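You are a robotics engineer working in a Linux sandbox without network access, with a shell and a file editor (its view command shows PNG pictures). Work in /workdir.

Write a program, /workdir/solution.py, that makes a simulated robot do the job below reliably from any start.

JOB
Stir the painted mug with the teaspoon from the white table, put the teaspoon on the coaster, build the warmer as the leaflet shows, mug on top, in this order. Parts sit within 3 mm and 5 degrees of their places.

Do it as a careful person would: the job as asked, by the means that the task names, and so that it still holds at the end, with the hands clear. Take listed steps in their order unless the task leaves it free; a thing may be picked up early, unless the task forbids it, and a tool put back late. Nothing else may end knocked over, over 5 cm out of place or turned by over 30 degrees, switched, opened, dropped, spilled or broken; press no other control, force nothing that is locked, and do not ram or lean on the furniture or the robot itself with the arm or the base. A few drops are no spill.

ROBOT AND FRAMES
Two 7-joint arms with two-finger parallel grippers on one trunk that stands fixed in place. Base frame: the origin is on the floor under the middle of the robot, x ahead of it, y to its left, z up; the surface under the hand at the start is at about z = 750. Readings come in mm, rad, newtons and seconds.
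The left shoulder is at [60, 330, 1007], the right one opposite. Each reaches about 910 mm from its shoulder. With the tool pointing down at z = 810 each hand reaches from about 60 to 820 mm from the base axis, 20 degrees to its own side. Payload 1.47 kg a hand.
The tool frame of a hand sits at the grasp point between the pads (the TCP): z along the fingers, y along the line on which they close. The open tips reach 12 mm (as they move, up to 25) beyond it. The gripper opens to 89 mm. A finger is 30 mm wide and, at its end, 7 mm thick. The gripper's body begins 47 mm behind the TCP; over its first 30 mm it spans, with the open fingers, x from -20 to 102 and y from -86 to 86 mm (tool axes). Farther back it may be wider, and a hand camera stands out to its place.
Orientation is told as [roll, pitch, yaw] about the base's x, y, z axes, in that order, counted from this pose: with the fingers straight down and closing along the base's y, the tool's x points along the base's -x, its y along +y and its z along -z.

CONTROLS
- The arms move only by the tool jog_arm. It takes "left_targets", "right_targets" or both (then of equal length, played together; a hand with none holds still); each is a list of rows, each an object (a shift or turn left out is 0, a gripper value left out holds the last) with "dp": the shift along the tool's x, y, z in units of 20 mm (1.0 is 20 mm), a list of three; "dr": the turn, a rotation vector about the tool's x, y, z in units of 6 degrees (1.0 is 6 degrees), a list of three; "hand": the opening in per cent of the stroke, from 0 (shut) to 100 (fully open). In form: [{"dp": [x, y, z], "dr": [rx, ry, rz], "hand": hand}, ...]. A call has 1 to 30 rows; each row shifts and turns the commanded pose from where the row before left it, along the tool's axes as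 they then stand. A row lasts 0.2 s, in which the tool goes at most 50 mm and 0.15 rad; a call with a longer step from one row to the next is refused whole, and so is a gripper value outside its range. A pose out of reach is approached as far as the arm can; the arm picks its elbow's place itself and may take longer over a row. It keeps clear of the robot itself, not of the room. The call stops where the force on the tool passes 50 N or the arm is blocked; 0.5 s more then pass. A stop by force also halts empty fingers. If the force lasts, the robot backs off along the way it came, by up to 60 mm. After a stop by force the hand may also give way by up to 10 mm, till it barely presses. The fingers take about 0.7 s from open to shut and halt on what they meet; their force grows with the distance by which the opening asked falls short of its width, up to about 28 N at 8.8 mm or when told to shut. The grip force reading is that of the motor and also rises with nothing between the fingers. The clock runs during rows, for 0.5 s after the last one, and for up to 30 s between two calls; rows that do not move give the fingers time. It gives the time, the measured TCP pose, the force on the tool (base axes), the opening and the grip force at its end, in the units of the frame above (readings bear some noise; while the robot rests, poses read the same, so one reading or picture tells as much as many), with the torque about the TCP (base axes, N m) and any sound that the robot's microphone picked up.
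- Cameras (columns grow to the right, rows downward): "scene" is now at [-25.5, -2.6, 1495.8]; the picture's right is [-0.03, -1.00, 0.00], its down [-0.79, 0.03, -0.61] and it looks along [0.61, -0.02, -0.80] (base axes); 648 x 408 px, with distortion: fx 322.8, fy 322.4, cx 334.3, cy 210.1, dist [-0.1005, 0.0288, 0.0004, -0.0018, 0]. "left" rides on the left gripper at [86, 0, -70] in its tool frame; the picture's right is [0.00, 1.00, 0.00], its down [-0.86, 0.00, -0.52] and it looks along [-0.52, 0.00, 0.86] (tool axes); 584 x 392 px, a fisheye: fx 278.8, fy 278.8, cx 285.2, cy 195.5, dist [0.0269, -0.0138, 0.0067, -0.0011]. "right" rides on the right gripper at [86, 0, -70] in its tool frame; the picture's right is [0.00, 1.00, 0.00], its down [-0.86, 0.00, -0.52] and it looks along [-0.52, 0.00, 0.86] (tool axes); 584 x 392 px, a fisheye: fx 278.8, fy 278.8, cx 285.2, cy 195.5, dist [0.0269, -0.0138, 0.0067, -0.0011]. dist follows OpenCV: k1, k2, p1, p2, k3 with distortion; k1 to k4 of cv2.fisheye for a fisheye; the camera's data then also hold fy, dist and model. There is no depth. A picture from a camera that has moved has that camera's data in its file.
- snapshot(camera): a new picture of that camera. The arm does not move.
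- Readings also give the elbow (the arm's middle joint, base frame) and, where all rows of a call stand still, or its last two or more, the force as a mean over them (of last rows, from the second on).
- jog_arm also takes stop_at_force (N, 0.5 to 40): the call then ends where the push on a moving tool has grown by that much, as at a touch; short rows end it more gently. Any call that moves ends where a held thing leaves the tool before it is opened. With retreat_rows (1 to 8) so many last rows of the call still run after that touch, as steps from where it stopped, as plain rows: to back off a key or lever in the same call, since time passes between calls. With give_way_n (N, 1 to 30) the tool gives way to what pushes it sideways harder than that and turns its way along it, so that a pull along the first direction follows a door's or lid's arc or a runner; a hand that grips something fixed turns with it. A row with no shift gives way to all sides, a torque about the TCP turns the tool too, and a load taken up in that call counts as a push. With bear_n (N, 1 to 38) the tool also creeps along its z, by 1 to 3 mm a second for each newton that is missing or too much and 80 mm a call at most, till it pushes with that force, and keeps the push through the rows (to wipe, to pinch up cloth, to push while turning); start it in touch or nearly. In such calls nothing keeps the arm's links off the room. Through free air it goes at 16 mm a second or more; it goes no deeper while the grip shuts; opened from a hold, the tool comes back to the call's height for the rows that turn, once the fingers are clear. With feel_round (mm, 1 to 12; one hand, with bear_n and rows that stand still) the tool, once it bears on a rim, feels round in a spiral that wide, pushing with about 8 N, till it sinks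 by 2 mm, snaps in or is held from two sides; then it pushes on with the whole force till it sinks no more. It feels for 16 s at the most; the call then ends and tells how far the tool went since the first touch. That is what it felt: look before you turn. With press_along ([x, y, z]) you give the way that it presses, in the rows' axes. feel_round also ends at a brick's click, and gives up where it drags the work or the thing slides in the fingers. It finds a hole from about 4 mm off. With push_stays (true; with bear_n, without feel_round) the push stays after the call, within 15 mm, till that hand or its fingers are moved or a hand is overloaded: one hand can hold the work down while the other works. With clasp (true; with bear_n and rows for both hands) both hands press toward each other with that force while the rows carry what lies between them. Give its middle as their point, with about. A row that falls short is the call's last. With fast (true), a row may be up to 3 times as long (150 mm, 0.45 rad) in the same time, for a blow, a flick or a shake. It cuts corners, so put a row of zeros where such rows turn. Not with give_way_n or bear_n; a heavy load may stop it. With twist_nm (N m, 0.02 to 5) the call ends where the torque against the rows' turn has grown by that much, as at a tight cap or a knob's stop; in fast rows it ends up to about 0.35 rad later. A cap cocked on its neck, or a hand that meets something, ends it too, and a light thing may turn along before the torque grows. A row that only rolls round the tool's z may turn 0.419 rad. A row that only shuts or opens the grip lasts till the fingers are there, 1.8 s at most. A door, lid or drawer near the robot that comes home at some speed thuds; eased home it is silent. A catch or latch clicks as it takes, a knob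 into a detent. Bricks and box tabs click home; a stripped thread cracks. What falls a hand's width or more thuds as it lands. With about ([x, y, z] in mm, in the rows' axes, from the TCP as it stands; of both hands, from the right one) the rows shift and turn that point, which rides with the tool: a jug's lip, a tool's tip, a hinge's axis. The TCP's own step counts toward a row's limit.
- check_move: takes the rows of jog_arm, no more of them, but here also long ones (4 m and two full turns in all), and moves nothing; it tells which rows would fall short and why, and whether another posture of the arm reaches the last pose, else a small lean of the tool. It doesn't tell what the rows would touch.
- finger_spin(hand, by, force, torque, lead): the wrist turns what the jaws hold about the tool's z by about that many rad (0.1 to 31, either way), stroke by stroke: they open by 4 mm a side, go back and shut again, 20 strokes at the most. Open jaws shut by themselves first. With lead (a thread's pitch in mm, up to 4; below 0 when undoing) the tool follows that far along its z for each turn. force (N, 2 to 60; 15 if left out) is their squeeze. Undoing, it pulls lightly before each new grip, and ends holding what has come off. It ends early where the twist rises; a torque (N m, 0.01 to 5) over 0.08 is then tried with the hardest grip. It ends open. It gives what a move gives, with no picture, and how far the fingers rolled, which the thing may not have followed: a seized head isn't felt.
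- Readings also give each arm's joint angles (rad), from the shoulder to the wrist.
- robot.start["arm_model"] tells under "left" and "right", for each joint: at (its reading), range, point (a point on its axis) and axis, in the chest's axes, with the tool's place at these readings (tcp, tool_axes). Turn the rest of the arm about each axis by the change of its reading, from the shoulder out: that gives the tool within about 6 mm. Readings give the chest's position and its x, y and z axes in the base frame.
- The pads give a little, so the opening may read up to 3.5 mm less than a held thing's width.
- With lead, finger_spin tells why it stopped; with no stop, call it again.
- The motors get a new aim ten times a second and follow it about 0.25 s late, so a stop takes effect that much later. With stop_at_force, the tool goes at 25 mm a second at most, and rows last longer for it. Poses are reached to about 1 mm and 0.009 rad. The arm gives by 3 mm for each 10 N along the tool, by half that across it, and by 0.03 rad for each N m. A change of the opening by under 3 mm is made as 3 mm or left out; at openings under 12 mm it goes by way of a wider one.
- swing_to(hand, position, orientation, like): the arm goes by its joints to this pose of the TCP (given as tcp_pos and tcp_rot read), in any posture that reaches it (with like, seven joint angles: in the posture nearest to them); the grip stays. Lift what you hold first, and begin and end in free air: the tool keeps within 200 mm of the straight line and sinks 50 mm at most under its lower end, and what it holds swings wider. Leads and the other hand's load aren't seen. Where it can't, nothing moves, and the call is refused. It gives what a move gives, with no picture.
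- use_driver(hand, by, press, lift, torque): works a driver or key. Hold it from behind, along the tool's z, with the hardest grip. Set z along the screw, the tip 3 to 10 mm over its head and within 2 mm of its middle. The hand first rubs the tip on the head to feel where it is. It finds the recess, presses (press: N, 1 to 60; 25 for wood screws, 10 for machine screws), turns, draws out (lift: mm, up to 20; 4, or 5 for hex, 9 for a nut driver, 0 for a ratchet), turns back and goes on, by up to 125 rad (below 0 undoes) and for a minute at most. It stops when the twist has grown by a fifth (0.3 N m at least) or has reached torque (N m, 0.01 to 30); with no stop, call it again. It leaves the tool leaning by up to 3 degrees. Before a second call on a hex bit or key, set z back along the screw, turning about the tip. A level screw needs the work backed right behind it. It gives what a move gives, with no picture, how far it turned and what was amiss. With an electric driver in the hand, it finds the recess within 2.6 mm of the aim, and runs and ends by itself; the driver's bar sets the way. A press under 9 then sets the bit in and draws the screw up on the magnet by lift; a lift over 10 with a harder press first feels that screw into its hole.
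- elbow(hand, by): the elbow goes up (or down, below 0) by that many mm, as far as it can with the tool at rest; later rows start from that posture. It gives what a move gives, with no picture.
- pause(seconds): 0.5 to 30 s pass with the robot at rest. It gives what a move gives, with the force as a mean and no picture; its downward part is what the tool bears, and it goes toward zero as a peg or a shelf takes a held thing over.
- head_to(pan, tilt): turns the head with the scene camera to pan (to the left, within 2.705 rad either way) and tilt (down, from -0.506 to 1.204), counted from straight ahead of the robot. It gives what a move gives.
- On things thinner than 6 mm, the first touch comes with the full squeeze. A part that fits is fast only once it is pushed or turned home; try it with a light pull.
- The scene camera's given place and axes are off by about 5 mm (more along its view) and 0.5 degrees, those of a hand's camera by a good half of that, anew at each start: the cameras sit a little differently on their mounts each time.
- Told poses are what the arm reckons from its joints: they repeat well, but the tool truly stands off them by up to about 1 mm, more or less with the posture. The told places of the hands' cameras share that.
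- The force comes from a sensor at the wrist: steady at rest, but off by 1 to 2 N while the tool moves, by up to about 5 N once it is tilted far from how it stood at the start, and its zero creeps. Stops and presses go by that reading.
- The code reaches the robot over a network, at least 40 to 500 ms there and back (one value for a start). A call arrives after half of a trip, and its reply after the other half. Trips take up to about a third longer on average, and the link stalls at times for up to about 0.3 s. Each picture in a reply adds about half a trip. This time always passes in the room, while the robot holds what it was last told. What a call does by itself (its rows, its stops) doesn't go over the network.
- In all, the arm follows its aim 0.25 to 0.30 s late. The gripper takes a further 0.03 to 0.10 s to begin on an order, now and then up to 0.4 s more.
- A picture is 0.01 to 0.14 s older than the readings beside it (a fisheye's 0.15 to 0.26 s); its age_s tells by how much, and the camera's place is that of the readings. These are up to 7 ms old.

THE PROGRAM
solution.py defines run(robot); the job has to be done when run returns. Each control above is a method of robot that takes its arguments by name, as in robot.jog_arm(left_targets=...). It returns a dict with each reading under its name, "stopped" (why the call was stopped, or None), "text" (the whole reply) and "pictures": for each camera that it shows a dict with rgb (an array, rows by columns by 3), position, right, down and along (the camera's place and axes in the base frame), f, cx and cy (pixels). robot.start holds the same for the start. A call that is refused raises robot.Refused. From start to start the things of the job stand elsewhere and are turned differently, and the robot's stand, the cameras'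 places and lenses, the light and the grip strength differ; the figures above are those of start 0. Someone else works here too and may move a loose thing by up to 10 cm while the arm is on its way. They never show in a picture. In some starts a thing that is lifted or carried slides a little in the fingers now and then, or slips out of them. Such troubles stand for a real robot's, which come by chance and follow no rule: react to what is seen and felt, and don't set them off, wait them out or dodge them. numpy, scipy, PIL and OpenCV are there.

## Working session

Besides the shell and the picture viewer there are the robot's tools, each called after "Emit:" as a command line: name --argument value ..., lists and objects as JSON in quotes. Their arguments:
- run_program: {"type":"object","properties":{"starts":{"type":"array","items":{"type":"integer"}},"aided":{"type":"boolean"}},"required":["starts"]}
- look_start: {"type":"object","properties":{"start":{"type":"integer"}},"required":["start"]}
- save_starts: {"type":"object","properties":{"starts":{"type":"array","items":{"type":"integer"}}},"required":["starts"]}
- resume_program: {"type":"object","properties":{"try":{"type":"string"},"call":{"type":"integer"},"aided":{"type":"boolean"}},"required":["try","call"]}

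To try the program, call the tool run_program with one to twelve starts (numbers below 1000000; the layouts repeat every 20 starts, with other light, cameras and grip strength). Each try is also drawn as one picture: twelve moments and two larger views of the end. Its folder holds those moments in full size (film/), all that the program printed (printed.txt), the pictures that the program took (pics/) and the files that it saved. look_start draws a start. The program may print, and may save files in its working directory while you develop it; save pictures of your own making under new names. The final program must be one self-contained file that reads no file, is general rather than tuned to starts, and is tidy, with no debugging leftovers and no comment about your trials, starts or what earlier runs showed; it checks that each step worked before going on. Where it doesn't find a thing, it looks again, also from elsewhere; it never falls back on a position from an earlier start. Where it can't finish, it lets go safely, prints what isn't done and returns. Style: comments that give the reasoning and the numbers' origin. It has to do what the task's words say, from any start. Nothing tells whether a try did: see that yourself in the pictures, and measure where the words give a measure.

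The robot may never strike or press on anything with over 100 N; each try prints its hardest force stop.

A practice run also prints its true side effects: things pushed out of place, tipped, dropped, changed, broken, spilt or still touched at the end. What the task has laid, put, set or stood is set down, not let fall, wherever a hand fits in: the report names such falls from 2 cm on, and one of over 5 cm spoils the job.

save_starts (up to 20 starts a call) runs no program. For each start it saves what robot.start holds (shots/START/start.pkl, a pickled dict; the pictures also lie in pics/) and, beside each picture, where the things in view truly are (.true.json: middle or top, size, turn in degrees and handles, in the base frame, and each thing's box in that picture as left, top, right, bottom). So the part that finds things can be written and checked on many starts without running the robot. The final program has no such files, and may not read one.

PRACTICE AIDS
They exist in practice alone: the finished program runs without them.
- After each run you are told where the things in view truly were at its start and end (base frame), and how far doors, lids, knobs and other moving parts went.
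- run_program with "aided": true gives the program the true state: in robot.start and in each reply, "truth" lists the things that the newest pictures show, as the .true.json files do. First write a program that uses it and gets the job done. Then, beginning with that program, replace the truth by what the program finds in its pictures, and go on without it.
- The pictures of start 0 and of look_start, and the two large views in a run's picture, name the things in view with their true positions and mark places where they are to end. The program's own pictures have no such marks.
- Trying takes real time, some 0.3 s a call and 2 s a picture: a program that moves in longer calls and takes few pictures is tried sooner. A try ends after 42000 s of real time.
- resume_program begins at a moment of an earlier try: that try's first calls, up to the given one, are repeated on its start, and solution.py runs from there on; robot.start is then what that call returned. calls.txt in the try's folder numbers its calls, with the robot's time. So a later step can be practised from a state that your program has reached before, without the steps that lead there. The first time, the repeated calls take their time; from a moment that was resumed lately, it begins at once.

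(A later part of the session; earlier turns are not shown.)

```bash
cd /workdir && cat src/3_vision*
```

```text
# -------------------------------------------------------------------- seeing

class Sight:
    """What a hand's camera can see with the tool at some pose."""

    def __init__(self, arm, tool):
        self.arm, self.tool, self.lens = arm, tool, arm.lens
        self.told = tool @ arm.camera
        self.screens = [Thing('hand', tool, solids=fingers(arm.width) + knuckles(arm.width))]
        self.load = arm.load
        if arm.load is not None:
            self.screens.append(Thing(arm.load.kind, tool @ arm.load.local))

    @property
    def pose(self):
        return self.told @ self.arm.mount_error

    def project(self, points):
        """Pixels (column, row) of points, by OpenCV's fisheye model."""
        own, lens = carry(inv(self.pose), points), self.lens
        off_axis = np.hypot(own[..., 0], own[..., 1]) + 1e-9
        theta = np.minimum(np.arctan2(off_axis, own[..., 2]), 1.5)
        radius = theta * np.polyval([*lens['dist'][::-1], 1], theta ** 2)
        return own[..., :2] * (radius / off_axis)[..., None] * (lens['f'], lens['fy']) + (lens['cx'], lens['cy'])

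    def sees(self, points, things=(), owner=None):
        """Which points are in the picture (it is black from 61 degrees off the
        axis on), and not behind the hand, its load or the things."""
        eye, pixels = self.pose[:3, 3], self.project(points)
        seen = ((pixels > 3) & (pixels + 4 < self.lens['rgb'].shape[1::-1])).all(1)
        seen &= angle(points - eye, self.pose[:3, 2]) < 59
        screens = self.screens[:1] if owner is self.load else self.screens
        for thing in screens + [thing for thing in things if thing not in (owner, self.load)]:
            seen &= ~thing.hides(points, eye, 1.0)
        return seen

    def edges(self, thing, things=()):
        """The visible points of a thing's edges, with their ways out, their colour
        weights (0 for either contrast), and the share of all points they make."""
        eye = carry(inv(thing.pose), self.pose[:3, 3])
        parts = [edge(eye) for edge, _ in thing.edges]
        own, out = (np.vstack(column) for column in zip(*parts))
        weights = np.repeat([contrast or (0, 0, 0) for _, contrast in thing.edges], [len(p) for p, _ in parts], axis=0)
        points = carry(thing.pose, own)
        seen = self.sees(points, things, thing)
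        return points[seen], out[seen] @ thing.pose[:3, :3].T, weights[seen], seen.mean()

    def share(self, thing, things):
        return self.edges(thing, things)[3]


class View(Sight):
    """A picture. Its colours are told as parts of the white table's colour, which
    takes out the light and the camera's colour cast."""

    def __init__(self, arm, picture):
        super().__init__(arm, arm.pose)
        self.told = camera_pose(picture)
        rgb = cv2.GaussianBlur(picture['rgb'].astype(np.float32), (0, 0), 0.7)
        few = rgb[::4, ::4].reshape(-1, 3)
        low, high = np.percentile(few[:, 1], [55, 85])      # the table fills most of a picture
        self.rgb = rgb / np.median(few[(few[:, 1] >= low) & (few[:, 1] <= high)], axis=0)

    def colours(self, pixels):
        return cv2.remap(self.rgb, pixels.astype(np.float32), None, cv2.INTER_CUBIC, borderMode=cv2.BORDER_REPLICATE)

    def evidence(self, thing, things, offsets):
        """For each visible edge point: its place, its way out in pixels per mm, and
        how strong an edge of the right kind lies at each offset along that way."""
        points, out, weights, _ = self.edges(thing, things)
        if not len(points):
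            return points, out, np.zeros((0, len(offsets)))
        size = norm(points - self.pose[:3, 3], axis=1)[:, None] / self.lens['f']
        pixels = self.project(points[:, None] + offsets[:, None] * (size * out)[:, None])
        colours, along = self.colours(pixels), unit(pixels[:, -1:] - pixels[:, :1])[..., ::-1] * (1, -1)
        light = ndimage.maximum_filter1d(colours.mean(2), 15, axis=1) + 0.2

        def contrast(change):
            any_way = np.maximum(abs(change @ DARK), abs(change @ WARM) * 0.8)
            return np.where(weights.any(1, keepdims=True), -dot(change, weights[:, None]), any_way)

        askew = abs(contrast(self.colours(pixels + along) - self.colours(pixels - along))) / 2
        strength = (contrast(np.gradient(colours, offsets, axis=1)) - askew) / light
        return points, out / size, np.maximum(strength, 0) / FAINT_EDGE


FAINT_EDGE = 0.02       # change of brightness per pixel; about twice what grain makes


def camera_pose(picture):
    axes = np.transpose([picture['right'], picture['down'], picture['along']])
    return frame(picture['position'], Rotation.from_matrix(axes).as_matrix())


def fit(thing, views, things, spread, pivot=None):
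    """Move a thing until its edges lie on those in the pictures.

    `spread` tells how far off it may be along and about the axes of `pivot` (by
    default its own frame). Returns how well the edges are borne out, 0 to 1."""
    start, spread = thing.pose, np.array(spread, float)
    pivot = start if pivot is None else pivot
    moved = np.zeros(6)     # in units of the spread
    for first in (True, False, False):
        offsets = np.arange(-40, 40.1, 1.0) if first else np.arange(-6, 6.1, 0.5)
        points, out, strength = map(np.vstack, zip(*(view.evidence(thing, things, offsets) for view in views)))
        if len(points) < 12:
            return 0.0
        out = out @ pivot[:3, :3]
        lever = np.hstack([out, np.radians(np.cross(carry(inv(pivot), points), out))]) * spread
        step = np.zeros(6)
        if first:
            # Many moves are tried at once, lest the nearest edge is taken for the right one.
            trials = np.random.default_rng(0).normal(size=(1500, 6)) * np.linspace(0, 1.6, 1500)[:, None]
            near = ndimage.gaussian_filter1d(ndimage.maximum_filter1d(strength / (1 + strength), 3), 1)
            at = np.clip(np.rint(trials @ lever.T + 40).astype(int), 0, 80)
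            step = trials[np.argmax(near[np.arange(len(near)), at].mean(1) - 0.003 * dot(trials, trials))]
        for blur in np.linspace(2.5 if first else 1.5, 1, 8):
            now = lever @ step
            pull = strength ** 3 * np.exp(-0.5 * ((offsets - now[:, None]) / blur) ** 2) + 1e-12
            miss = pull @ offsets / pull.sum(1) - now
            trust = pull.max(1) / (1 + pull.max(1)) / (1 + (miss / blur) ** 4)
            weighted = 0.2 * lever.T * trust    # neighbouring points err alike
            step = step + np.linalg.solve(weighted @ lever + np.eye(6), weighted @ miss - moved - step)
        moved += step
        change = moved * spread
        thing.pose = pivot @ frame(change[:3]) @ turn(change[3:], 1) @ inv(pivot) @ start
    return trust.mean()


def ramp(value, low, high):
    return np.clip((value - low) / (high - low), 0, 1)


def warmth(rgb):
    return np.log((rgb[..., 0] + 0.03) / (rgb[..., 2] + 0.03))


# How much each pixel looks like a material, 0 to 1. Against the table, wood and
# cork have a warmth of about 0.7, wax of 0.12 and the mug's rim of -0.7.

def wood(rgb):
    return ramp(warmth(rgb), 0.15, 0.4)


def wax(rgb):
    return ramp(warmth(rgb), 0.02, 0.1) * ramp(warmth(rgb), 0.35, 0.22) * ramp(rgb[..., 1], 0.5, 0.65)


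def blue(rgb):
    return ramp(warmth(rgb), -0.05, -0.35)


def dark(rgb):
    return ramp(rgb[..., 0], 0.7, 0.5) * (1 - wood(rgb) / 2)


def black(rgb):
    return ramp(rgb[..., 0], 0.5, 0.3) * (1 - wood(rgb))


def steel(rgb):
    """Polished steel mirrors the room, so it is lighter or darker than what it lies on."""
    grey = np.clip(120 * rgb[..., 1], 0, 255).astype(np.uint8)
    ground = cv2.medianBlur(grey, 41).astype(np.float32) + 1
    return np.maximum(ramp(abs(grey / ground - 1), 0.04, 0.2), dark(rgb))


# How each kind is searched for: the spot and the material that stand out; the turns
# that give different footprints, and those that only its edges tell apart; how far
# off a first guess may be; the least score of a true fit; and how it lies.
Look = collections.namedtuple('Look', 'spot material turns twins spread least lying', defaults=[np.eye(4)])
LOOKS = {
    'base': Look(14 * Z, wood, range(-42, 48, 6), [0], (3, 3, 1, 0, 0, 4), 0.55),
    'coaster': Look(4 * Z, wood, [0], [0], (3, 3, 1, 0, 0, 0), 0.7),
    'board': Look(10 * Z, dark, range(0, 180, 5), [0, 180], (3, 3, 1, 0, 0, 3), 0.5),
    'grate': Look(PLATE * Z, black, range(0, 90, 6), [0, 90], (3, 3, 3, 3, 3, 3), 0.45),
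    'mug': Look(102 * Z, blue, [0], range(0, 360, 15), (3, 3, 1, 0, 0, 5), 0.38),
    'tea light': Look(21 * Z, wax, [0], [0], (3, 3, 3, 10, 10, 0), 0.6),
    'teaspoon': Look(7 * Z, steel, range(0, 360, 4), [0, 180], (3, 3, 1, 0, 1, 4), 0.45),
    'leg': Look(50 * Z, None, [], [], (1.5, 1.5, 0.7, 0.3, 0.3, 0), 0.45),
    'tipped leg': Look(31 * Z, None, [], [], (4, 2, 2, 0, 3, 3), 0.43, turn(Y, 90)),
    'tipped teaspoon': Look(-45 * X + 2 * Z, None, [], [], (3, 3, 3, 6, 6, 10), 0.45, turn(Y, 90)),
}
CELL = 2.0


def grid(rows, columns):
    return np.moveaxis(np.mgrid[:rows, :columns, :1], 0, -1)[:, :, 0]


def top_view(views, screens, below, look, low, high):
    """The material's likeness between two corners, at its height over the table and
    the things `below`, as a mean of all views that see a spot; near views count most."""
    counts = np.ceil(np.subtract(high, low) / (5 * CELL)).astype(int)
    spots = np.append(low, TABLE) + 5 * CELL * (grid(*counts) + (0.4, 0.4, 0))
    spots[..., 2] = ground(spots, below) + look.spot[2]

    def finer(coarse):
        return cv2.resize(coarse.astype(np.float32), None, fx=5, fy=5)

    total, weights = 0.0, 1e-4
    for view in views:
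        seen = finer(view.sees(spots.reshape(-1, 3), screens).reshape(counts)) > 0.99
        weight = seen * finer((300 / norm(spots - view.pose[:3, 3], axis=2)) ** 4)
        total += weight * cv2.remap(look.material(view.rgb), finer(view.project(spots)), None, cv2.INTER_LINEAR)
        weights += weight
    return total / weights


def peaks(match, least):
    """The cells that match best within 20 mm round them, the very best first."""
    return sorted(map(tuple, np.argwhere((match == ndimage.maximum_filter(match, 21)) & (match > least))), key=lambda cell: -match[cell])


def likely_poses(thing, views, things, low, high):
    """The few places where a top view best matches the thing's footprint: a list of (likelihood, pose)."""
    look, others = LOOKS[thing.kind], [other for other in things if other is not thing]
    below = others if thing.kind in HOLDS else []    # only what is carried comes onto other things
    top = top_view(views, [other for other in others if other.kind == 'mug'], below, look, low, high)
    size = int((norm(thing.skin[:, :2], axis=1).max() + 24) / CELL)
    spots = CELL * (grid(2 * size + 1, 2 * size + 1) - (size, size, 0))
    matches, fringes = [], []
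    for degrees in look.turns:
        if thing.kind == 'mug':
            outside = abs(norm(spots, axis=2) - 39.5) - 1.5     # only its rim is blue
        else:
            outside = Thing(thing.kind, turn(Z, degrees)).distance(spots + 2.5 * Z)
        matches.append(sum(cv2.filter2D(image, -1, part / part.sum(), borderType=cv2.BORDER_CONSTANT)
                           for image, part in ((top, outside < 0), (1 - top, abs(outside - 6.5) < 3.5))) - 1)
        fringes.append(np.argwhere(abs(outside - 20) < 2) - size)
    best, which = np.max(matches, axis=0), np.argmax(matches, axis=0)
    found = []
    for i, j in peaks(best, max(0.2, 0.6 * best.max())):
        # A thing ends at its footprint; a shadow or an edge that looks like it runs on.
        runs_on = ndimage.map_coordinates(top, (fringes[which[i, j]] + (i, j)).T, order=0, cval=1).max()
        found.append((best[i, j] - runs_on / 2,
                      shift(*(low + CELL * np.array([i, j])), TABLE) @ turn(Z, look.turns[which[i, j]])))
    found = [(likelihood, at_rest(thing, pose, below)) for likelihood, pose in sorted(found, key=lambda one: -one[0])[:4]]
    return [(likelihood, pose @ turn(Z, twin)) for likelihood, pose in found for twin in look.twins]


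def streaks(view, things):
    """Four pictures in one: how clear the fine lines are that no known thing accounts for; that
    times the cosine and the sine of twice their angle; and where the view is free."""
    grey = np.log(view.rgb.mean(2) + 0.2)
    down, right = np.gradient(grey - cv2.GaussianBlur(grey, (0, 0), 2))     # without soft shadows
    square = right ** 2 + down ** 2
    lines = np.dstack([square, down ** 2 - right ** 2, -2 * right * down]) / (square + FAINT_EDGE ** 2 / 3)[..., None]
    free = (ndimage.minimum_filter(view.rgb[..., 1], 9) > 0.02).astype(np.float32)
    for thing in things:
        for pixel in view.project(view.edges(thing, things)[0]).round().astype(int):
            cv2.circle(free, pixel, 1, 0, -1)
    for thing in view.screens + [thing for thing in things if thing.kind in TALL]:
        for solid in thing.solids:
            cv2.fillConvexPoly(free, cv2.convexHull(view.project(carry(thing.pose, solid.skin(10))).astype(np.int32)), 0)
    free = ndimage.minimum_filter(free, 7)[..., None]
    return cv2.GaussianBlur(np.dstack([lines * free, free]), (0, 0), 1.5)


def likely_legs(thing, views, things, low, high, beyond):
    """Where a leg may lie or stand. It mirrors what is round it, but it is streaked lengthwise."""
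    others = [other for other in things if other is not thing]
    spots = np.append(low, TABLE) + CELL * grid(*np.ceil(np.subtract(high, low) / CELL).astype(int))
    spots[..., 2] = ground(spots, others)
    pictures = [streaks(view, others) for view in views]

    def lines(height, way=None):
        """For each view and spot: how clear the lines along a way (or any) are, and how free the view."""
        for view, picture in zip(views, pictures):
            pixels = view.project(spots + height * Z)
            clear, cosine, sine, free = cv2.split(cv2.remap(picture, pixels.astype(np.float32), None, cv2.INTER_LINEAR))
            if way is not None:
                twice = 2 * np.angle((view.project(spots + height * Z + way) - pixels) @ (1, 1j))
                clear = cosine * np.cos(twice) + sine * np.sin(twice)
            yield np.dstack([clear, free])

    def mean(total, part):
        clear, free = cv2.split(cv2.filter2D(total, -1, part / part.sum()))
        return clear / (free + 0.7)

    def best_of(matches, stances):
        best, which = np.max(matches, axis=0) * (beyond(spots) < -3), np.argmax(matches, axis=0)
        return [(best[i, j], frame(spots[i, j]) @ stances[which[i, j]]) for i, j in peaks(best, 0.18)[:3]]

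    # Of a standing leg, the top shows best.
    offsets = CELL * (grid(61, 61) - (30, 30, 0))
    radius, top = norm(offsets, axis=2), sum(lines(LEG_SHOULDER))
    body = sum(sum(lines(height, Z)) for height in range(15, 60, 10)) / 5
    found = best_of([0.6 * (mean(top, radius < 6) - mean(top, abs(radius - 13) < 3) + mean(body, radius < 7))], [np.eye(4)])
    # Lines that run on past a lying leg's ends, or beside it, belong to something else.
    matches, headings = [], [turn(Z, heading) for heading in range(0, 180, 10)]
    for heading in headings:
        along, across, _ = cv2.split(abs(carry(inv(heading), offsets)))
        body = sum(lines(7, heading[:3, 0]))
        matches.append(mean(body, (along < 32) & (across < 7)) - mean(body, (abs(along - 48) < 8) & (across < 7)).clip(0)
                       - mean(body, (along < 32) & (abs(across - 17) < 5)).clip(0))
    return found + [(likelihood, at_rest(thing, pose @ turn(Z, twin) @ turn(Y, 90) @ shift(z=-LEG_TOP / 2), things))
                    for likelihood, pose in best_of(matches, headings) for twin in (0, 180)]


def measure(thing, views, things, known=True):
    """Fit a thing. One picture tells its height and tilt badly, so these stay close to what is known."""
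    look = LOOKS[thing.state]
    if thing.kind not in HOLDS:     # it never leaves the table
        thing.pose = raised(thing.pose, TABLE - thing.place[2])
    doubt = (3, 3, 0, 0, 0, 5) if thing.settled else (3, 3, 1, 2, 2, 5)
    spread = np.minimum(look.spread, doubt) if known else look.spread
    return fit(thing, views, things, spread, thing.pose @ frame(look.spot, look.lying[:3, :3].T))


def locate(thing, views, things, guesses=()):
    """Fit a thing where it was and from each guess (likelihood, pose); keep the best, if any is good."""
    was, found = thing.pose, []
    for likelihood, guess in [(0.0 if thing.lost else 1.0, was), *guesses]:
        thing.pose = guess
        score, look = measure(thing, views, things, guess is was), LOOKS[thing.state]
        rivals = [other for other in things if other is not thing and thing.kind == 'leg']  # their edges may pass for it
        if score > look.least and all(other.distance(carry(thing.pose, look.spot)) > 2 for other in rivals):
            # Hidden edges count as much as wrong ones, which score about 0.25.
            seen = max(view.share(thing, things) for view in views)
            found.append(((score - 0.25) * seen + likelihood / 2, thing.pose))
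    thing.pose = max(found, key=lambda pair: pair[0])[1] if found else was
    return bool(found)


def fit_load(view, spread, slide=0.0):
    """Fit the thing in the hand. Its spread is told along and about the level way
    ahead, the line on which the fingers close, and the vertical."""
    thing, was = view.load, view.load.pose
    thing.pose = raised(was, -slide)
    score = fit(thing, [view], [], spread, frame(view.tool[:3, 3]) @ turn(Z, heading_of(view.tool)))
    fitted, thing.pose = thing.pose, was
    return score, fitted


def check_grip(view):
    """See whether the load has slid in the fingers, which it does downwards. The spoon and
    the tea light show that too badly, and are out of the fingers before it matters."""
    if view.arm.hold in ('leg', 'grate', 'mug'):
        fits = [fit_load(view, (0.4, 0.3, 0.7, 0.6, 0.8, 0.2), slide) for slide in [0, -3, *range(3, 24, 2)]]
        score, pose = max(fits, key=lambda pair: pair[0])
        if score > max(fits[0][0] + 0.08, 0.5):
            view.load.pose = pose


def is_even(view, mug):
    """Whether the drink has one colour. The patch of powder is warmer than the rest by 0.5
    at first and by 0.07 when it is nearly gone; grain makes 0.02."""
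    spots = carry(mug.pose, np.vstack([radius * spokes(3 * radius) for radius in range(1, 28, 2)]) + DRINK_LEVEL * Z)
    seen = view.sees(spots, [mug])
    shades = warmth(view.colours(view.project(spots)[None])[0])[seen]
    return seen.mean() > 0.5 and np.percentile(shades, 98) - np.median(shades) < 0.045
```

```bash
cd /workdir && cat src/4_arm* src/5_plan*
```

```text
# ---------------------------------------------------------------------- arms

FINGERS_DOWN = np.diag([-1.0, 1.0, -1.0])   # the tool's axes at roll = pitch = yaw = 0
WRIST = 247.0                               # behind the TCP
PROHIBITIVE = 100.0

# For each way to hold a thing: the opening to come with and the one to ask for; the range in which the
# opening reads while it is held; and whether it is too low to be aimed at, so that the tips feel for the ground.
Hold = collections.namedtuple('Hold', 'wide shut least most low', defaults=[False])
HOLDS = {
    'teaspoon': Hold(28, 0, 1.0, 13, True),
    'tipped teaspoon': Hold(30, 0, 1.0, 13),
    'tea light': Hold(52, 31, 34, 41),      # half the full squeeze, for its thin cup
    'leg': Hold(25, 0, 9, 15),
    'tipped leg': Hold(28, 0, 9, 15, True),
    'leg by its ends': Hold(82, 0, 58, 73, True),
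    'grate': Hold(18, 0, 1.2, 6),
    'mug': Hold(STROKE, 0, 72, 85),
}


def over(value, easy, limit):
    """A cost that is 0 up to `easy`, 1 at `limit`, and prohibitive past it."""
    part = np.maximum((value - easy) / (limit - easy), 0)
    return part ** 2 + PROHIBITIVE * (part > 1) * part


class Arm:
    """One arm. Rows count from the commanded pose, so that is kept here."""

    def __init__(self, robot, side):
        self.robot, self.side, self.reply = robot, side, robot.start
        self.command = self.pose
        self.load = self.hold = None
        self.balked = []        # poses that it failed to reach
        self.lens = robot.start['pictures'][side]
        self.camera, self.mount_error = inv(self.pose) @ camera_pose(self.lens), np.eye(4)
        self.out = 1 if side == 'left' else -1
        self.shoulder = np.array([60.0, 330.0 * self.out, 1007.0])
        # Far enough to the side for the other arm to have the whole table, with the upper arm upright.
        self.rest = shift(400, 640 * self.out, 1080) @ aim(20 * self.out, 0)

    def call(self, control, **arguments):
        try:
            return getattr(self.robot, control)(**arguments)
        except self.robot.Refused as refusal:
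            raise Trouble(f'{control} was refused: {refusal}') from refusal

    def read(self, name):
        return np.array(self.reply[f'{self.side}_{name}'], float)

    @property
    def pose(self):
        return frame(self.read('tcp_pos'), Rotation.from_euler('xyz', self.read('tcp_rot')).as_matrix() @ FINGERS_DOWN)

    @property
    def width(self):
        return float(self.read('width'))

    @property
    def is_wound(self):
        """As the upper arm passes the vertical, joints 1 and 3 may turn against each other, up to their stops."""
        return abs(self.read('joint angles') - self.plain_joints(self.pose))[[0, 2]].max() > 1.4

    @property
    def bulk(self):
        """Points on the hand and its load, in the tool's frame."""
        load = [] if self.load is None else [carry(self.load.local, self.load.skin)]
        return np.vstack([finger_points(round(self.width)), body_points(round(self.width))] + load)

    def plain_joints(self, pose):
        """Roughly the joint angles with the arm in the upright plane through a pose."""
        return [-self.out * np.radians(bearing(pose[:3, 3] - self.shoulder)), 0, 0, 1.9, 0, 1.2, 0]

    def posture(self, poses):
        """The wrist's place and a cost for each pose, with the elbow up.

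        From arm_model: upper arm 297.7, forearm 351.2 with its axis 12.7 deg
        below that line; the wrist lies 76 off the tool's axis.
        Costly are a stretched or folded arm, the last joint's stop (175
        deg), a wrist near the trunk, and a straight wrist, near which joints
        5 and 7 wind up."""
        along = poses[:, :3, 2]
        flange = poses[:, :3, 3] - WRIST * along - self.shoulder
        forearm = unit(flange * (1, 1, 0))
        for _ in range(6):
            outward = unit(forearm - dot(forearm, along)[:, None] * along)
            wrist = flange - 76 * outward
            span = norm(wrist, axis=1)
            level = unit(wrist * (1, 1, 0))
            bend = np.arccos(np.clip((span ** 2 + 351.2 ** 2 - 297.7 ** 2) / (2 * 351.2 * span), -1, 1))
            slope = (np.arcsin(wrist[:, 2] / span) - bend - np.radians(12.7))[:, None]
            forearm = np.cos(slope) * level + np.sin(slope) * Z
        joint5 = angle(np.cross(forearm, along), np.cross(Z, level))
        joint6 = angle(forearm, along)
        joint7 = angle(outward, poses[:, :3, 0])
        cost = over(joint6, 135, 160) + 3 * (over(span, 570, 640) + over(-span, -330, -240) + over(joint5, 70, 125)
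                                             + over(-joint6, -35, -15) + over(joint7, 135, 167)
                                             + over(-wrist[:, 0], -200, -110))
        for pose in self.balked:
            cost += 30 * np.exp(-(unlikeness(poses, pose) / 100) ** 2)
        return wrist + self.shoulder, cost

    def rows(self, poses, **more):
        steps = [inv(before) @ after for before, after in zip([self.command] + poses, poses)]
        return {f'{self.side}_targets': [
            {'dp': (step[:3, 3] / 20).tolist(),
             'dr': (Rotation.from_matrix(step[:3, :3]).as_rotvec(degrees=True) / 6).tolist(), **more} for step in steps]}

    def can_follow(self, poses):
        every = max(3, len(poses) // 25 + 1)
        with contextlib.suppress(Trouble):
            return 'fall short' not in self.call('check_move', **self.rows(poses[::-every][::-1]))['text']
        return False

    def is_at(self, pose):
        distance, turned = gap(pose, self.pose)     # the arm gives by 0.3 mm for each newton
        return distance < 2.5 + 0.4 * norm(self.read('contact_force')) and turned < 2

    def jog(self, poses, touch=None, **more):
        """One call of jog_arm. Tells whether it ended at a touch."""
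        start, options = self.command, {} if touch is None else {'stop_at_force': touch}
        self.reply = self.call('jog_arm', **self.rows(poses, **more), **options)
        self.command, stopped = poses[-1], self.reply['stopped']
        if stopped:
            # The command now lies on the way, as far along as the tool got.
            way = np.array([pose for a, b in zip([start] + poses, poses) for pose in [a] + line(a, b, 0.2, 0.2)])
            nearest = way[unlikeness(way, self.pose).argmin()]
            self.command = nearest if self.is_at(nearest) else self.pose
        self.check_load()
        if stopped and touch is None:
            raise Trouble(f'the {self.side} arm was stopped: {stopped}')
        return bool(stopped)

    def follow(self, poses, touch=None, again=True):
        """Go through the poses; with `touch`, only until the force has grown by
        that much. Tells whether it ended at such a touch."""
        for first in range(0, len(poses), 30):
            part = poses[first:first + 30]
            if self.jog(part, touch):
                return True
            if not self.is_at(part[-1]):
                self.jog(part[-1:] * 4)     # it may merely lag
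            if not self.is_at(part[-1]):
                self.command = self.pose    # as the robot does when it falls short
                if not again:
                    self.balked.append(poses[-1])
                    raise Trouble(f'the {self.side} arm fell short')
                # An elbow that has drifted aside runs joints into their stops.
                self.reply = self.call('elbow', hand=self.side, by=300)
                rest = poses[first + unlikeness(np.array(part), self.command).argmin():]
                return self.follow(line(self.command, rest[0], 10, 4) + rest, touch, False)
        return False

    def move(self, pose, step=10.0, touch=None, wait=0):
        return self.follow(line(self.command, pose, step) + [pose] * wait, touch)

    def approach(self, pose, touch):
        """Go to a pose by the readings, since the command drifts from them by a mm or two."""
        for _ in range(3):
            self.command = self.pose
            if gap(pose, self.pose)[0] > 0.5 and self.move(pose, 5, touch, wait=1):
                return True
        self.command = self.pose
        return False

    def rise(self, height, **how):
        return self.move(raised(self.command, height), **how)

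    def set_opening(self, opening):
        self.jog([self.command], hand=100 * min(opening, STROKE) / STROKE)

    def swing(self, pose):
        """Go by the joints; if it can, into the posture that `posture` reckons with."""
        target = {'hand': self.side, 'position': pose[:3, 3].tolist(),
                  'orientation': Rotation.from_matrix(pose[:3, :3] @ FINGERS_DOWN).as_euler('xyz').tolist()}
        try:
            self.reply = self.call('swing_to', like=self.plain_joints(pose), **target)
        except Trouble:
            self.reply = self.call('swing_to', **target)
        self.command = pose if self.is_at(pose) else self.pose
        self.check_load()

    def check_load(self):
        """Shut jaws that have closed further have lost what they held."""
        if self.load is not None and self.width < HOLDS[self.hold].least:
            thing, self.load, self.hold = self.load, None, None
            thing.lose()
            raise Trouble(f'the {thing.kind} slipped out of the fingers')

    def let_go(self, support=None):
        if self.load is not None:
            self.load.ride_on(support)
        self.load = self.hold = None
        self.set_opening(self.width + 14)

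    def look(self):
        return View(self, self.call('snapshot', camera=self.side)['pictures'][self.side])

    def calibrate(self, views):
        """Find how the camera sits on its mount, from where it sees the open fingers."""
        hand = Thing('hand', np.eye(4), solids=fingers(STROKE), edges=[(finger_edges(self.width), DARK)])
        views = [copy.copy(view) for view in views]
        for view in views:      # as if the tool stood at the origin
            view.told, view.screens = self.camera, []
        fit(hand, views, [], (2, 2, 4, 0, 0, 0.2), self.camera)
        self.mount_error = inv(self.camera) @ inv(hand.pose) @ views[0].pose

    def align(self, views, landmarks, things):
        """The fingers don't tell a tilted camera from a shifted one. So it is turned about
        the TCP, by least squares, until its views agree on where things stand on the table."""
        rows = [np.eye(3, 4) * 0.7 / 0.3]      # sightings err by 0.7 mm, mounts by 0.3 degrees
        for thing in landmarks:
            was, sightings = raised(thing.pose, TABLE - thing.place[2]), []
            for view in views:
                thing.pose = was
                if view.share(thing, things) > 0.7 and fit(thing, [view], things, (3, 3, 0, 0, 0, 3)) > 0.6:
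                    spot = carry(thing.pose, LOOKS[thing.kind].spot)
                    ray, moves = spot - view.pose[:3, 3], np.radians(np.cross(view.tool[:3, :3].T, spot - view.tool[:3, 3]))
                    sightings.append(np.vstack([moves - moves[:, 2:] * ray / ray[2], spot]).T)
            thing.pose = was
            rows += [sighting - np.mean(sightings, axis=0) for sighting in sightings]
        rows = np.vstack([row for row in rows if norm(row[:, 3]) < 5])
        tilt = np.linalg.lstsq(rows[:, :3], -rows[:, 3], rcond=None)[0]
        self.mount_error = inv(self.camera) @ turn(tilt, 1) @ self.camera @ self.mount_error


# ------------------------------------------------------------------ planning

HEADINGS = range(0, 360, 15)


def pinch(x, y, floor, heading, tilt, width):
    """A grip on something low: the tips' lowest corner stays at `floor`, and the
    part of the pads that reaches deepest comes over (x, y)."""
    tip = tip_reach(width)
    tool = aim(heading, tilt)
    pad = carry(tool, (-np.clip(tilt / 2.5, -11, 11), 0, tip - 3))
    lowest = carry(tool, [(-15, 0, tip), (15, 0, tip)])[:, 2].min()
    return shift(x - pad[0], y - pad[1], floor - lowest) @ tool


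def grips_for(thing, hold):
    """Grips of one sort: (the tool's pose in the thing's frame, a cost).
    Leaning the hand adds up to 150 mm of reach, but upright is preferred."""
    leans = [(tilt, (tilt / 40) ** 2) for tilt in (0, 12, 24, 36, 48)]
    if thing.state == 'tipped leg':
        axis = thing.pose[:3, 2]
        under = (inv(thing.pose) @ frame(thing.place) @ turn(Z, bearing(axis)) @ turn(Y, angle(axis, Z) - 90)
                 @ shift(z=-6))
        if hold == 'leg by its ends':       # to get it away from what it has rolled against
            return [(under @ pinch(LEG_TOP / 2, 0, 0.5, heading, tilt, LEG_TOP), cost)
                    for heading in (90, -90) for tilt, cost in leans]
        # The hand makes a quarter turn to stand it up, which only those grips allow that lean over the pin.
        return [(under @ pinch(along, 0, 0.5, heading, tilt, 12), 0)
                for along in (47, 20) for heading in (0, 180) for tilt in (-36, -30, -21, -12, 0, 24, 48, 60)]
    if thing.kind == 'teaspoon':
        # By the handle's edges. On the table its end lies too flat for the pads, which stop
        # short of the tips; from 38 mm behind the middle on it is 4 to 9 mm off the table.
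        return [(pinch(-23 - min(tilt, 24) / 4, 0, 0.5, heading, tilt * way, 8) if hold == 'teaspoon'
                 else pinch(-60, 0, -7, heading, tilt * way, 8), cost)
                for heading, way in ((0, 1), (180, -1)) for tilt, cost in leans]
    if thing.kind == 'tea light':
        # By its upper part, which stands out of the pocket when it is let go.
        return [(pinch(0, 0, 7, heading, tilt, 38), cost) for heading in HEADINGS for tilt, cost in leans]
    if thing.kind == 'grate':
        return [(pinch(0, y, PLATE + 1.5, heading, tilt, 3), cost)
                for y in (53.5, -53.5) for heading in (0, 180) for tilt, cost in leans]
    if thing.kind == 'mug':
        # Across the body, above the drink's weight, and clear of the handle.
        return [(shift(z=MUG_RIM - 22) @ aim(heading, tilt), cost + abs(wrap(heading)) / 180)
                for heading in HEADINGS if abs(abs(wrap(heading)) - 90) >= 45 for tilt, cost in leans[:4]]
    # At the steepest lean the camera is right over a leg and can't see its foot.
    return [(shift(z=47) @ aim(heading, tilt) @ shift(z=-8), cost + 3 * (tilt > 40))
            for heading in HEADINGS for tilt, cost in leans]


def headroom(poses, points):
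    return carry(poses, points)[..., 2].min(-1) - TABLE


class Goal:
    """Where a thing may be brought: poses in the frame of a support. It goes in by `depth`, under
    a `push`, and may be let go `loose` above its seat. The hand and its load are meant to come
    near the things named for them."""

    def __init__(self, support, seats, depth=0, loose=14, push=4, near_hand=(), near_load=()):
        self.support, self.seats = support, np.array(seats)
        self.depth, self.loose, self.push = depth, loose, push
        self.near_hand, self.near_load = list(near_hand), list(near_hand) + list(near_load) + [support]


def asides(thing):
    """Goals on the table, where both hands reach with ease. A leg may also be laid down there."""
    stances = [np.eye(4)] + [shift(z=6) @ turn(Y, 90)] * (thing.kind == 'leg')
    spots = [shift(x, y) @ turn(Z, heading) for x in (430, 490, 550) for y in range(-210, 211, 70) for heading in HEADINGS[::2]]
    return [Goal(Thing('table', shift(z=TABLE)), spots @ stance) for stance in stances]


class Room:
    """What the hands have to keep clear of, and the poses and moves that do so."""

    def __init__(self, things, arms):
        self.things, self.arms = things, arms
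        self.area = ConvexHull([(x, y) for x in (-100, 300) for y in (-780, 780)])

    def claim(self, thing):
        """Widen the work area, which spans from the robot to the job's things."""
        self.area = ConvexHull(np.vstack([self.area.points[self.area.vertices], carry(thing.pose, thing.skin)[:, :2]]))

    def beyond(self, spots):
        """How far spots lie outside the work area."""
        return (spots[..., :2] @ self.area.equations[:, :2].T + self.area.equations[:, 2]).max(-1)

    def surroundings(self, poses, points):
        """Clearance from what stands round the work area. The jars and the leaflet
        (265 high, leaning back) are taken as one steep bank all round it."""
        spots = carry(poses, points)
        height = spots[..., 2] - TABLE
        return np.maximum(12 + height / 4 - self.beyond(spots), height - 275).min(-1)

    def clearance(self, poses, points, skip=()):
        spots = carry(poses, points)
        return np.min([thing.distance(spots).min(-1) for thing in self.things
                       if thing not in skip and not isinstance(thing.parent, Arm)], axis=0)

    def cost(self, arm, poses, opening, skip):
        """How awkward it is to come down to each pose from above."""
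        wrists, cost = arm.posture(poses)
        cost = np.maximum(cost, arm.posture(raised(poses, 90))[1])
        able = cost < PROHIBITIVE
        if able.any():
            poses, body = poses[able], body_points(opening)
            joints = np.array([frame(wrist) for wrist in wrists[able]])
            room = np.minimum.reduce([self.clearance(poses, body, skip), self.surroundings(poses, body),
                                      self.clearance(joints, [(0, 0, 0)]) - 60,
                                      headroom(poses, body)])
            cost[able] += 6 * over(-room, -28, -3)
            cost[able] += 6 * over(-self.clearance(raised(poses, 3), finger_points(opening), skip), -10, -0.5)
        return cost

    def goal_costs(self, arm, thing, hold, grips, goal):
        """The cost of each grip (rows) with each of the goal's seats (columns)."""
        poses = goal.support.pose @ goal.seats
        tools = (poses[None] @ grips[:, None]).reshape(-1, 4, 4)
        _, first, same = np.unique(tools.reshape(-1, 16).round(2) + 0.0, axis=0, return_index=True, return_inverse=True)
        cost = self.cost(arm, tools[first], HOLDS[hold].wide, [thing] + goal.near_hand)[same.ravel()]
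        room = self.clearance(poses, thing.skin, [thing] + goal.near_load)
        crowding = 6 * over(-room, -90, -15) if goal.support.kind == 'table' else np.clip(1 - room / 25, 0, 2) ** 2
        return cost.reshape(len(grips), -1) + crowding

    def plan(self, thing, hold, goals):
        """The best arm and grip to take a thing and bring it to all goals, or None."""
        grips, liking = map(np.array, zip(*grips_for(thing, hold)))
        # The end of the spoon's handle looks the same from both sides, so either may count as its top.
        poses = [thing.pose] + [thing.pose @ shift(z=3) @ turn(X, 180)] * (hold == 'tipped teaspoon')
        costs = np.array([liking + sum(self.goal_costs(arm, thing, hold, grips, goal).min(1) for goal in goals)
                          + [self.cost(arm, pose @ grips, HOLDS[hold].wide, [thing]) for pose in poses] for arm in self.arms])
        if costs.min() > PROHIBITIVE:
            return None
        arm, side, grip = np.unravel_index(costs.argmin(), costs.shape)
        thing.pose = poses[side]
        return self.arms[arm], grips[grip]

    def seat_costs(self, arm, goal):
        return self.goal_costs(arm, arm.load, arm.hold, inv(arm.load.local)[None], goal)[0]

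    def serves(self, arm, goal):
        return self.seat_costs(arm, goal).min() < PROHIBITIVE

    def vantage(self, arm, thing, near, views):
        """A pose with a free, close view of a thing: in easy reach, little out of
        the way to the pose `near`, and away from where `views` were taken."""
        if arm.hold == 'mug':
            axes = [turn(Z, heading) @ frame(axes=near[:3, :3]) for heading in HEADINGS]
        else:
            axes = [aim(heading_of(near) + heading, tilt) for heading in HEADINGS for tilt in (0, 12, 24, 36, 48)]
        # Just over the fingers' tips, the camera looks along (-0.28, 0, 0.96) of the tool.
        aims = [arm.camera[:3, 3] + distance * np.array(ray) for distance in (190, 240, 300)
                for ray in ((-0.28, 0, 0.96), (0, 0, 1), (-0.28, 0.4, 0.87), (-0.28, -0.4, 0.87))[:4 if arm.load else 2]]
        spot = carry(thing.pose, LOOKS[thing.state].spot)
        poses = np.array([frame(spot) @ tool @ frame(-point) for tool in axes for point in aims])
        cost = arm.posture(poses)[1] + unlikeness(poses, near) / 60
        for view in views:
            cost += 10 * np.exp(-(unlikeness(poses @ arm.camera, view.pose) / 150) ** 2)
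        cost += 3 * over(-self.clearance(poses, arm.bulk), -45, -20) + over(-self.surroundings(poses, arm.bulk), -20, 0)
        cost += over(-headroom(poses, arm.bulk), -45, -25)

        def worth(index):
            sight = Sight(arm, poses[index])
            return 8 * sight.share(thing, self.things) + 4 * sight.sees(spot + 15 * spokes(8)).mean() - cost[index]
        return poses[max(cost.argsort()[:40], key=worth)]

    def routes(self, arm, end):
        """Ways to `end` that rise just as far as needed, cross over and come down: directly
        or by an easy pose in front of the shoulder; with the TCP or, which stretches the
        arm less, with the wrist going straight; and turning either way round."""
        start, bulk = arm.command, arm.bulk
        step, spin = (12, 4) if arm.hold == 'mug' else (30, 7.5) if arm.load is None else (25, 7)
        outward = unit((start[:3, 3] + end[:3, 3] - 2 * arm.shoulder) * (1, 1, 0))
        easy = aim(bearing(outward), 90 - angle(start[:3, 0], Z) if arm.hold == 'mug' else 0)
        easy[:3, 3] = (arm.shoulder + 490 * outward + WRIST * easy[:3, 2]) * (1, 1, 0) + Z * max(start[2, 3], end[2, 3])
        for stops, (back, pace) in itertools.product(([start, end], [start, easy, end]), ((0, 1), (WRIST, 0.6))):
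            for long_ways in itertools.product([False, True], repeat=len(stops) - 1):
                for height in np.arange(TABLE + 25, TABLE + 300, 15):
                    high = [at_least(stop, bulk, height) @ shift(z=-back) for stop in stops]
                    across = np.array(high[:1] + [pose for a, b, long_way in zip(high, high[1:], long_ways) for pose
                                                  in line(a, b, pace * step, pace * spin, long_way)]) @ shift(z=back)
                    if (self.surroundings(across, bulk).min() > 0 and self.clearance(across, bulk).min() > 20
                            and headroom(across, bulk).min() > 20):
                        yield line(start, across[0], step) + list(across[1:]) + line(across[-1], end, step / 2)
                        break

    def go(self, arm, end):
        """Take the first easy route that the arm can follow, else the least awkward. Tells whether there was one."""
        def by_ease():
            awkward = []
            for way in self.routes(arm, end):
                cost = arm.posture(np.array(way))[1].max() + len(way) / 30
                if cost > 5:
                    awkward.append((cost, way))
                else:
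                    yield way
            yield from (way for _, way in sorted(awkward, key=lambda route: route[0]))

        if not arm.is_at(end):
            way = next(filter(arm.can_follow, by_ease()), None)
            if way is None:
                return False
            arm.follow(way + [end])
        return True

    def retire(self, arm):
        """Bring an arm to its rest and unwind it. swing_to may sink and swing wide, so it is done high up."""
        rest = at_least(arm.rest, arm.bulk, TABLE + 300)
        if not self.go(arm, rest):
            with contextlib.suppress(Trouble):
                arm.move(at_least(arm.command, arm.bulk, TABLE + 300), 25)
            if headroom(arm.command, arm.bulk) < MUG_RIM + 70:
                raise Trouble(f'the {arm.side} arm is stuck')
            arm.swing(rest)
        elif arm.is_wound:
            with contextlib.suppress(Trouble):
                arm.swing(rest)

    def travel(self, arm, end):
        """Go to a pose in free air, with the other arm out of the way."""
        for other in self.arms:
            if other is not arm:
                self.retire(other)
        if arm.is_wound and arm.load is None:
            self.retire(arm)
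        if self.go(arm, end):
            return
        if arm.hold != 'mug':
            self.retire(arm)
        if not self.go(arm, end):
            arm.balked.append(end)
            raise Trouble(f'the {arm.side} arm finds no way')

    def withdraw(self, arm):
        """Raise an empty hand until it has the room to open fully, and open it."""
        poses, wide = np.array([raised(arm.command, up) for up in range(20, 200, 10)]), finger_points(STROKE)
        arm.move(poses[np.argmax(self.clearance(poses, np.vstack([arm.bulk, wide, body_points(STROKE)])) > 15)])
        arm.set_opening(STROKE)
```

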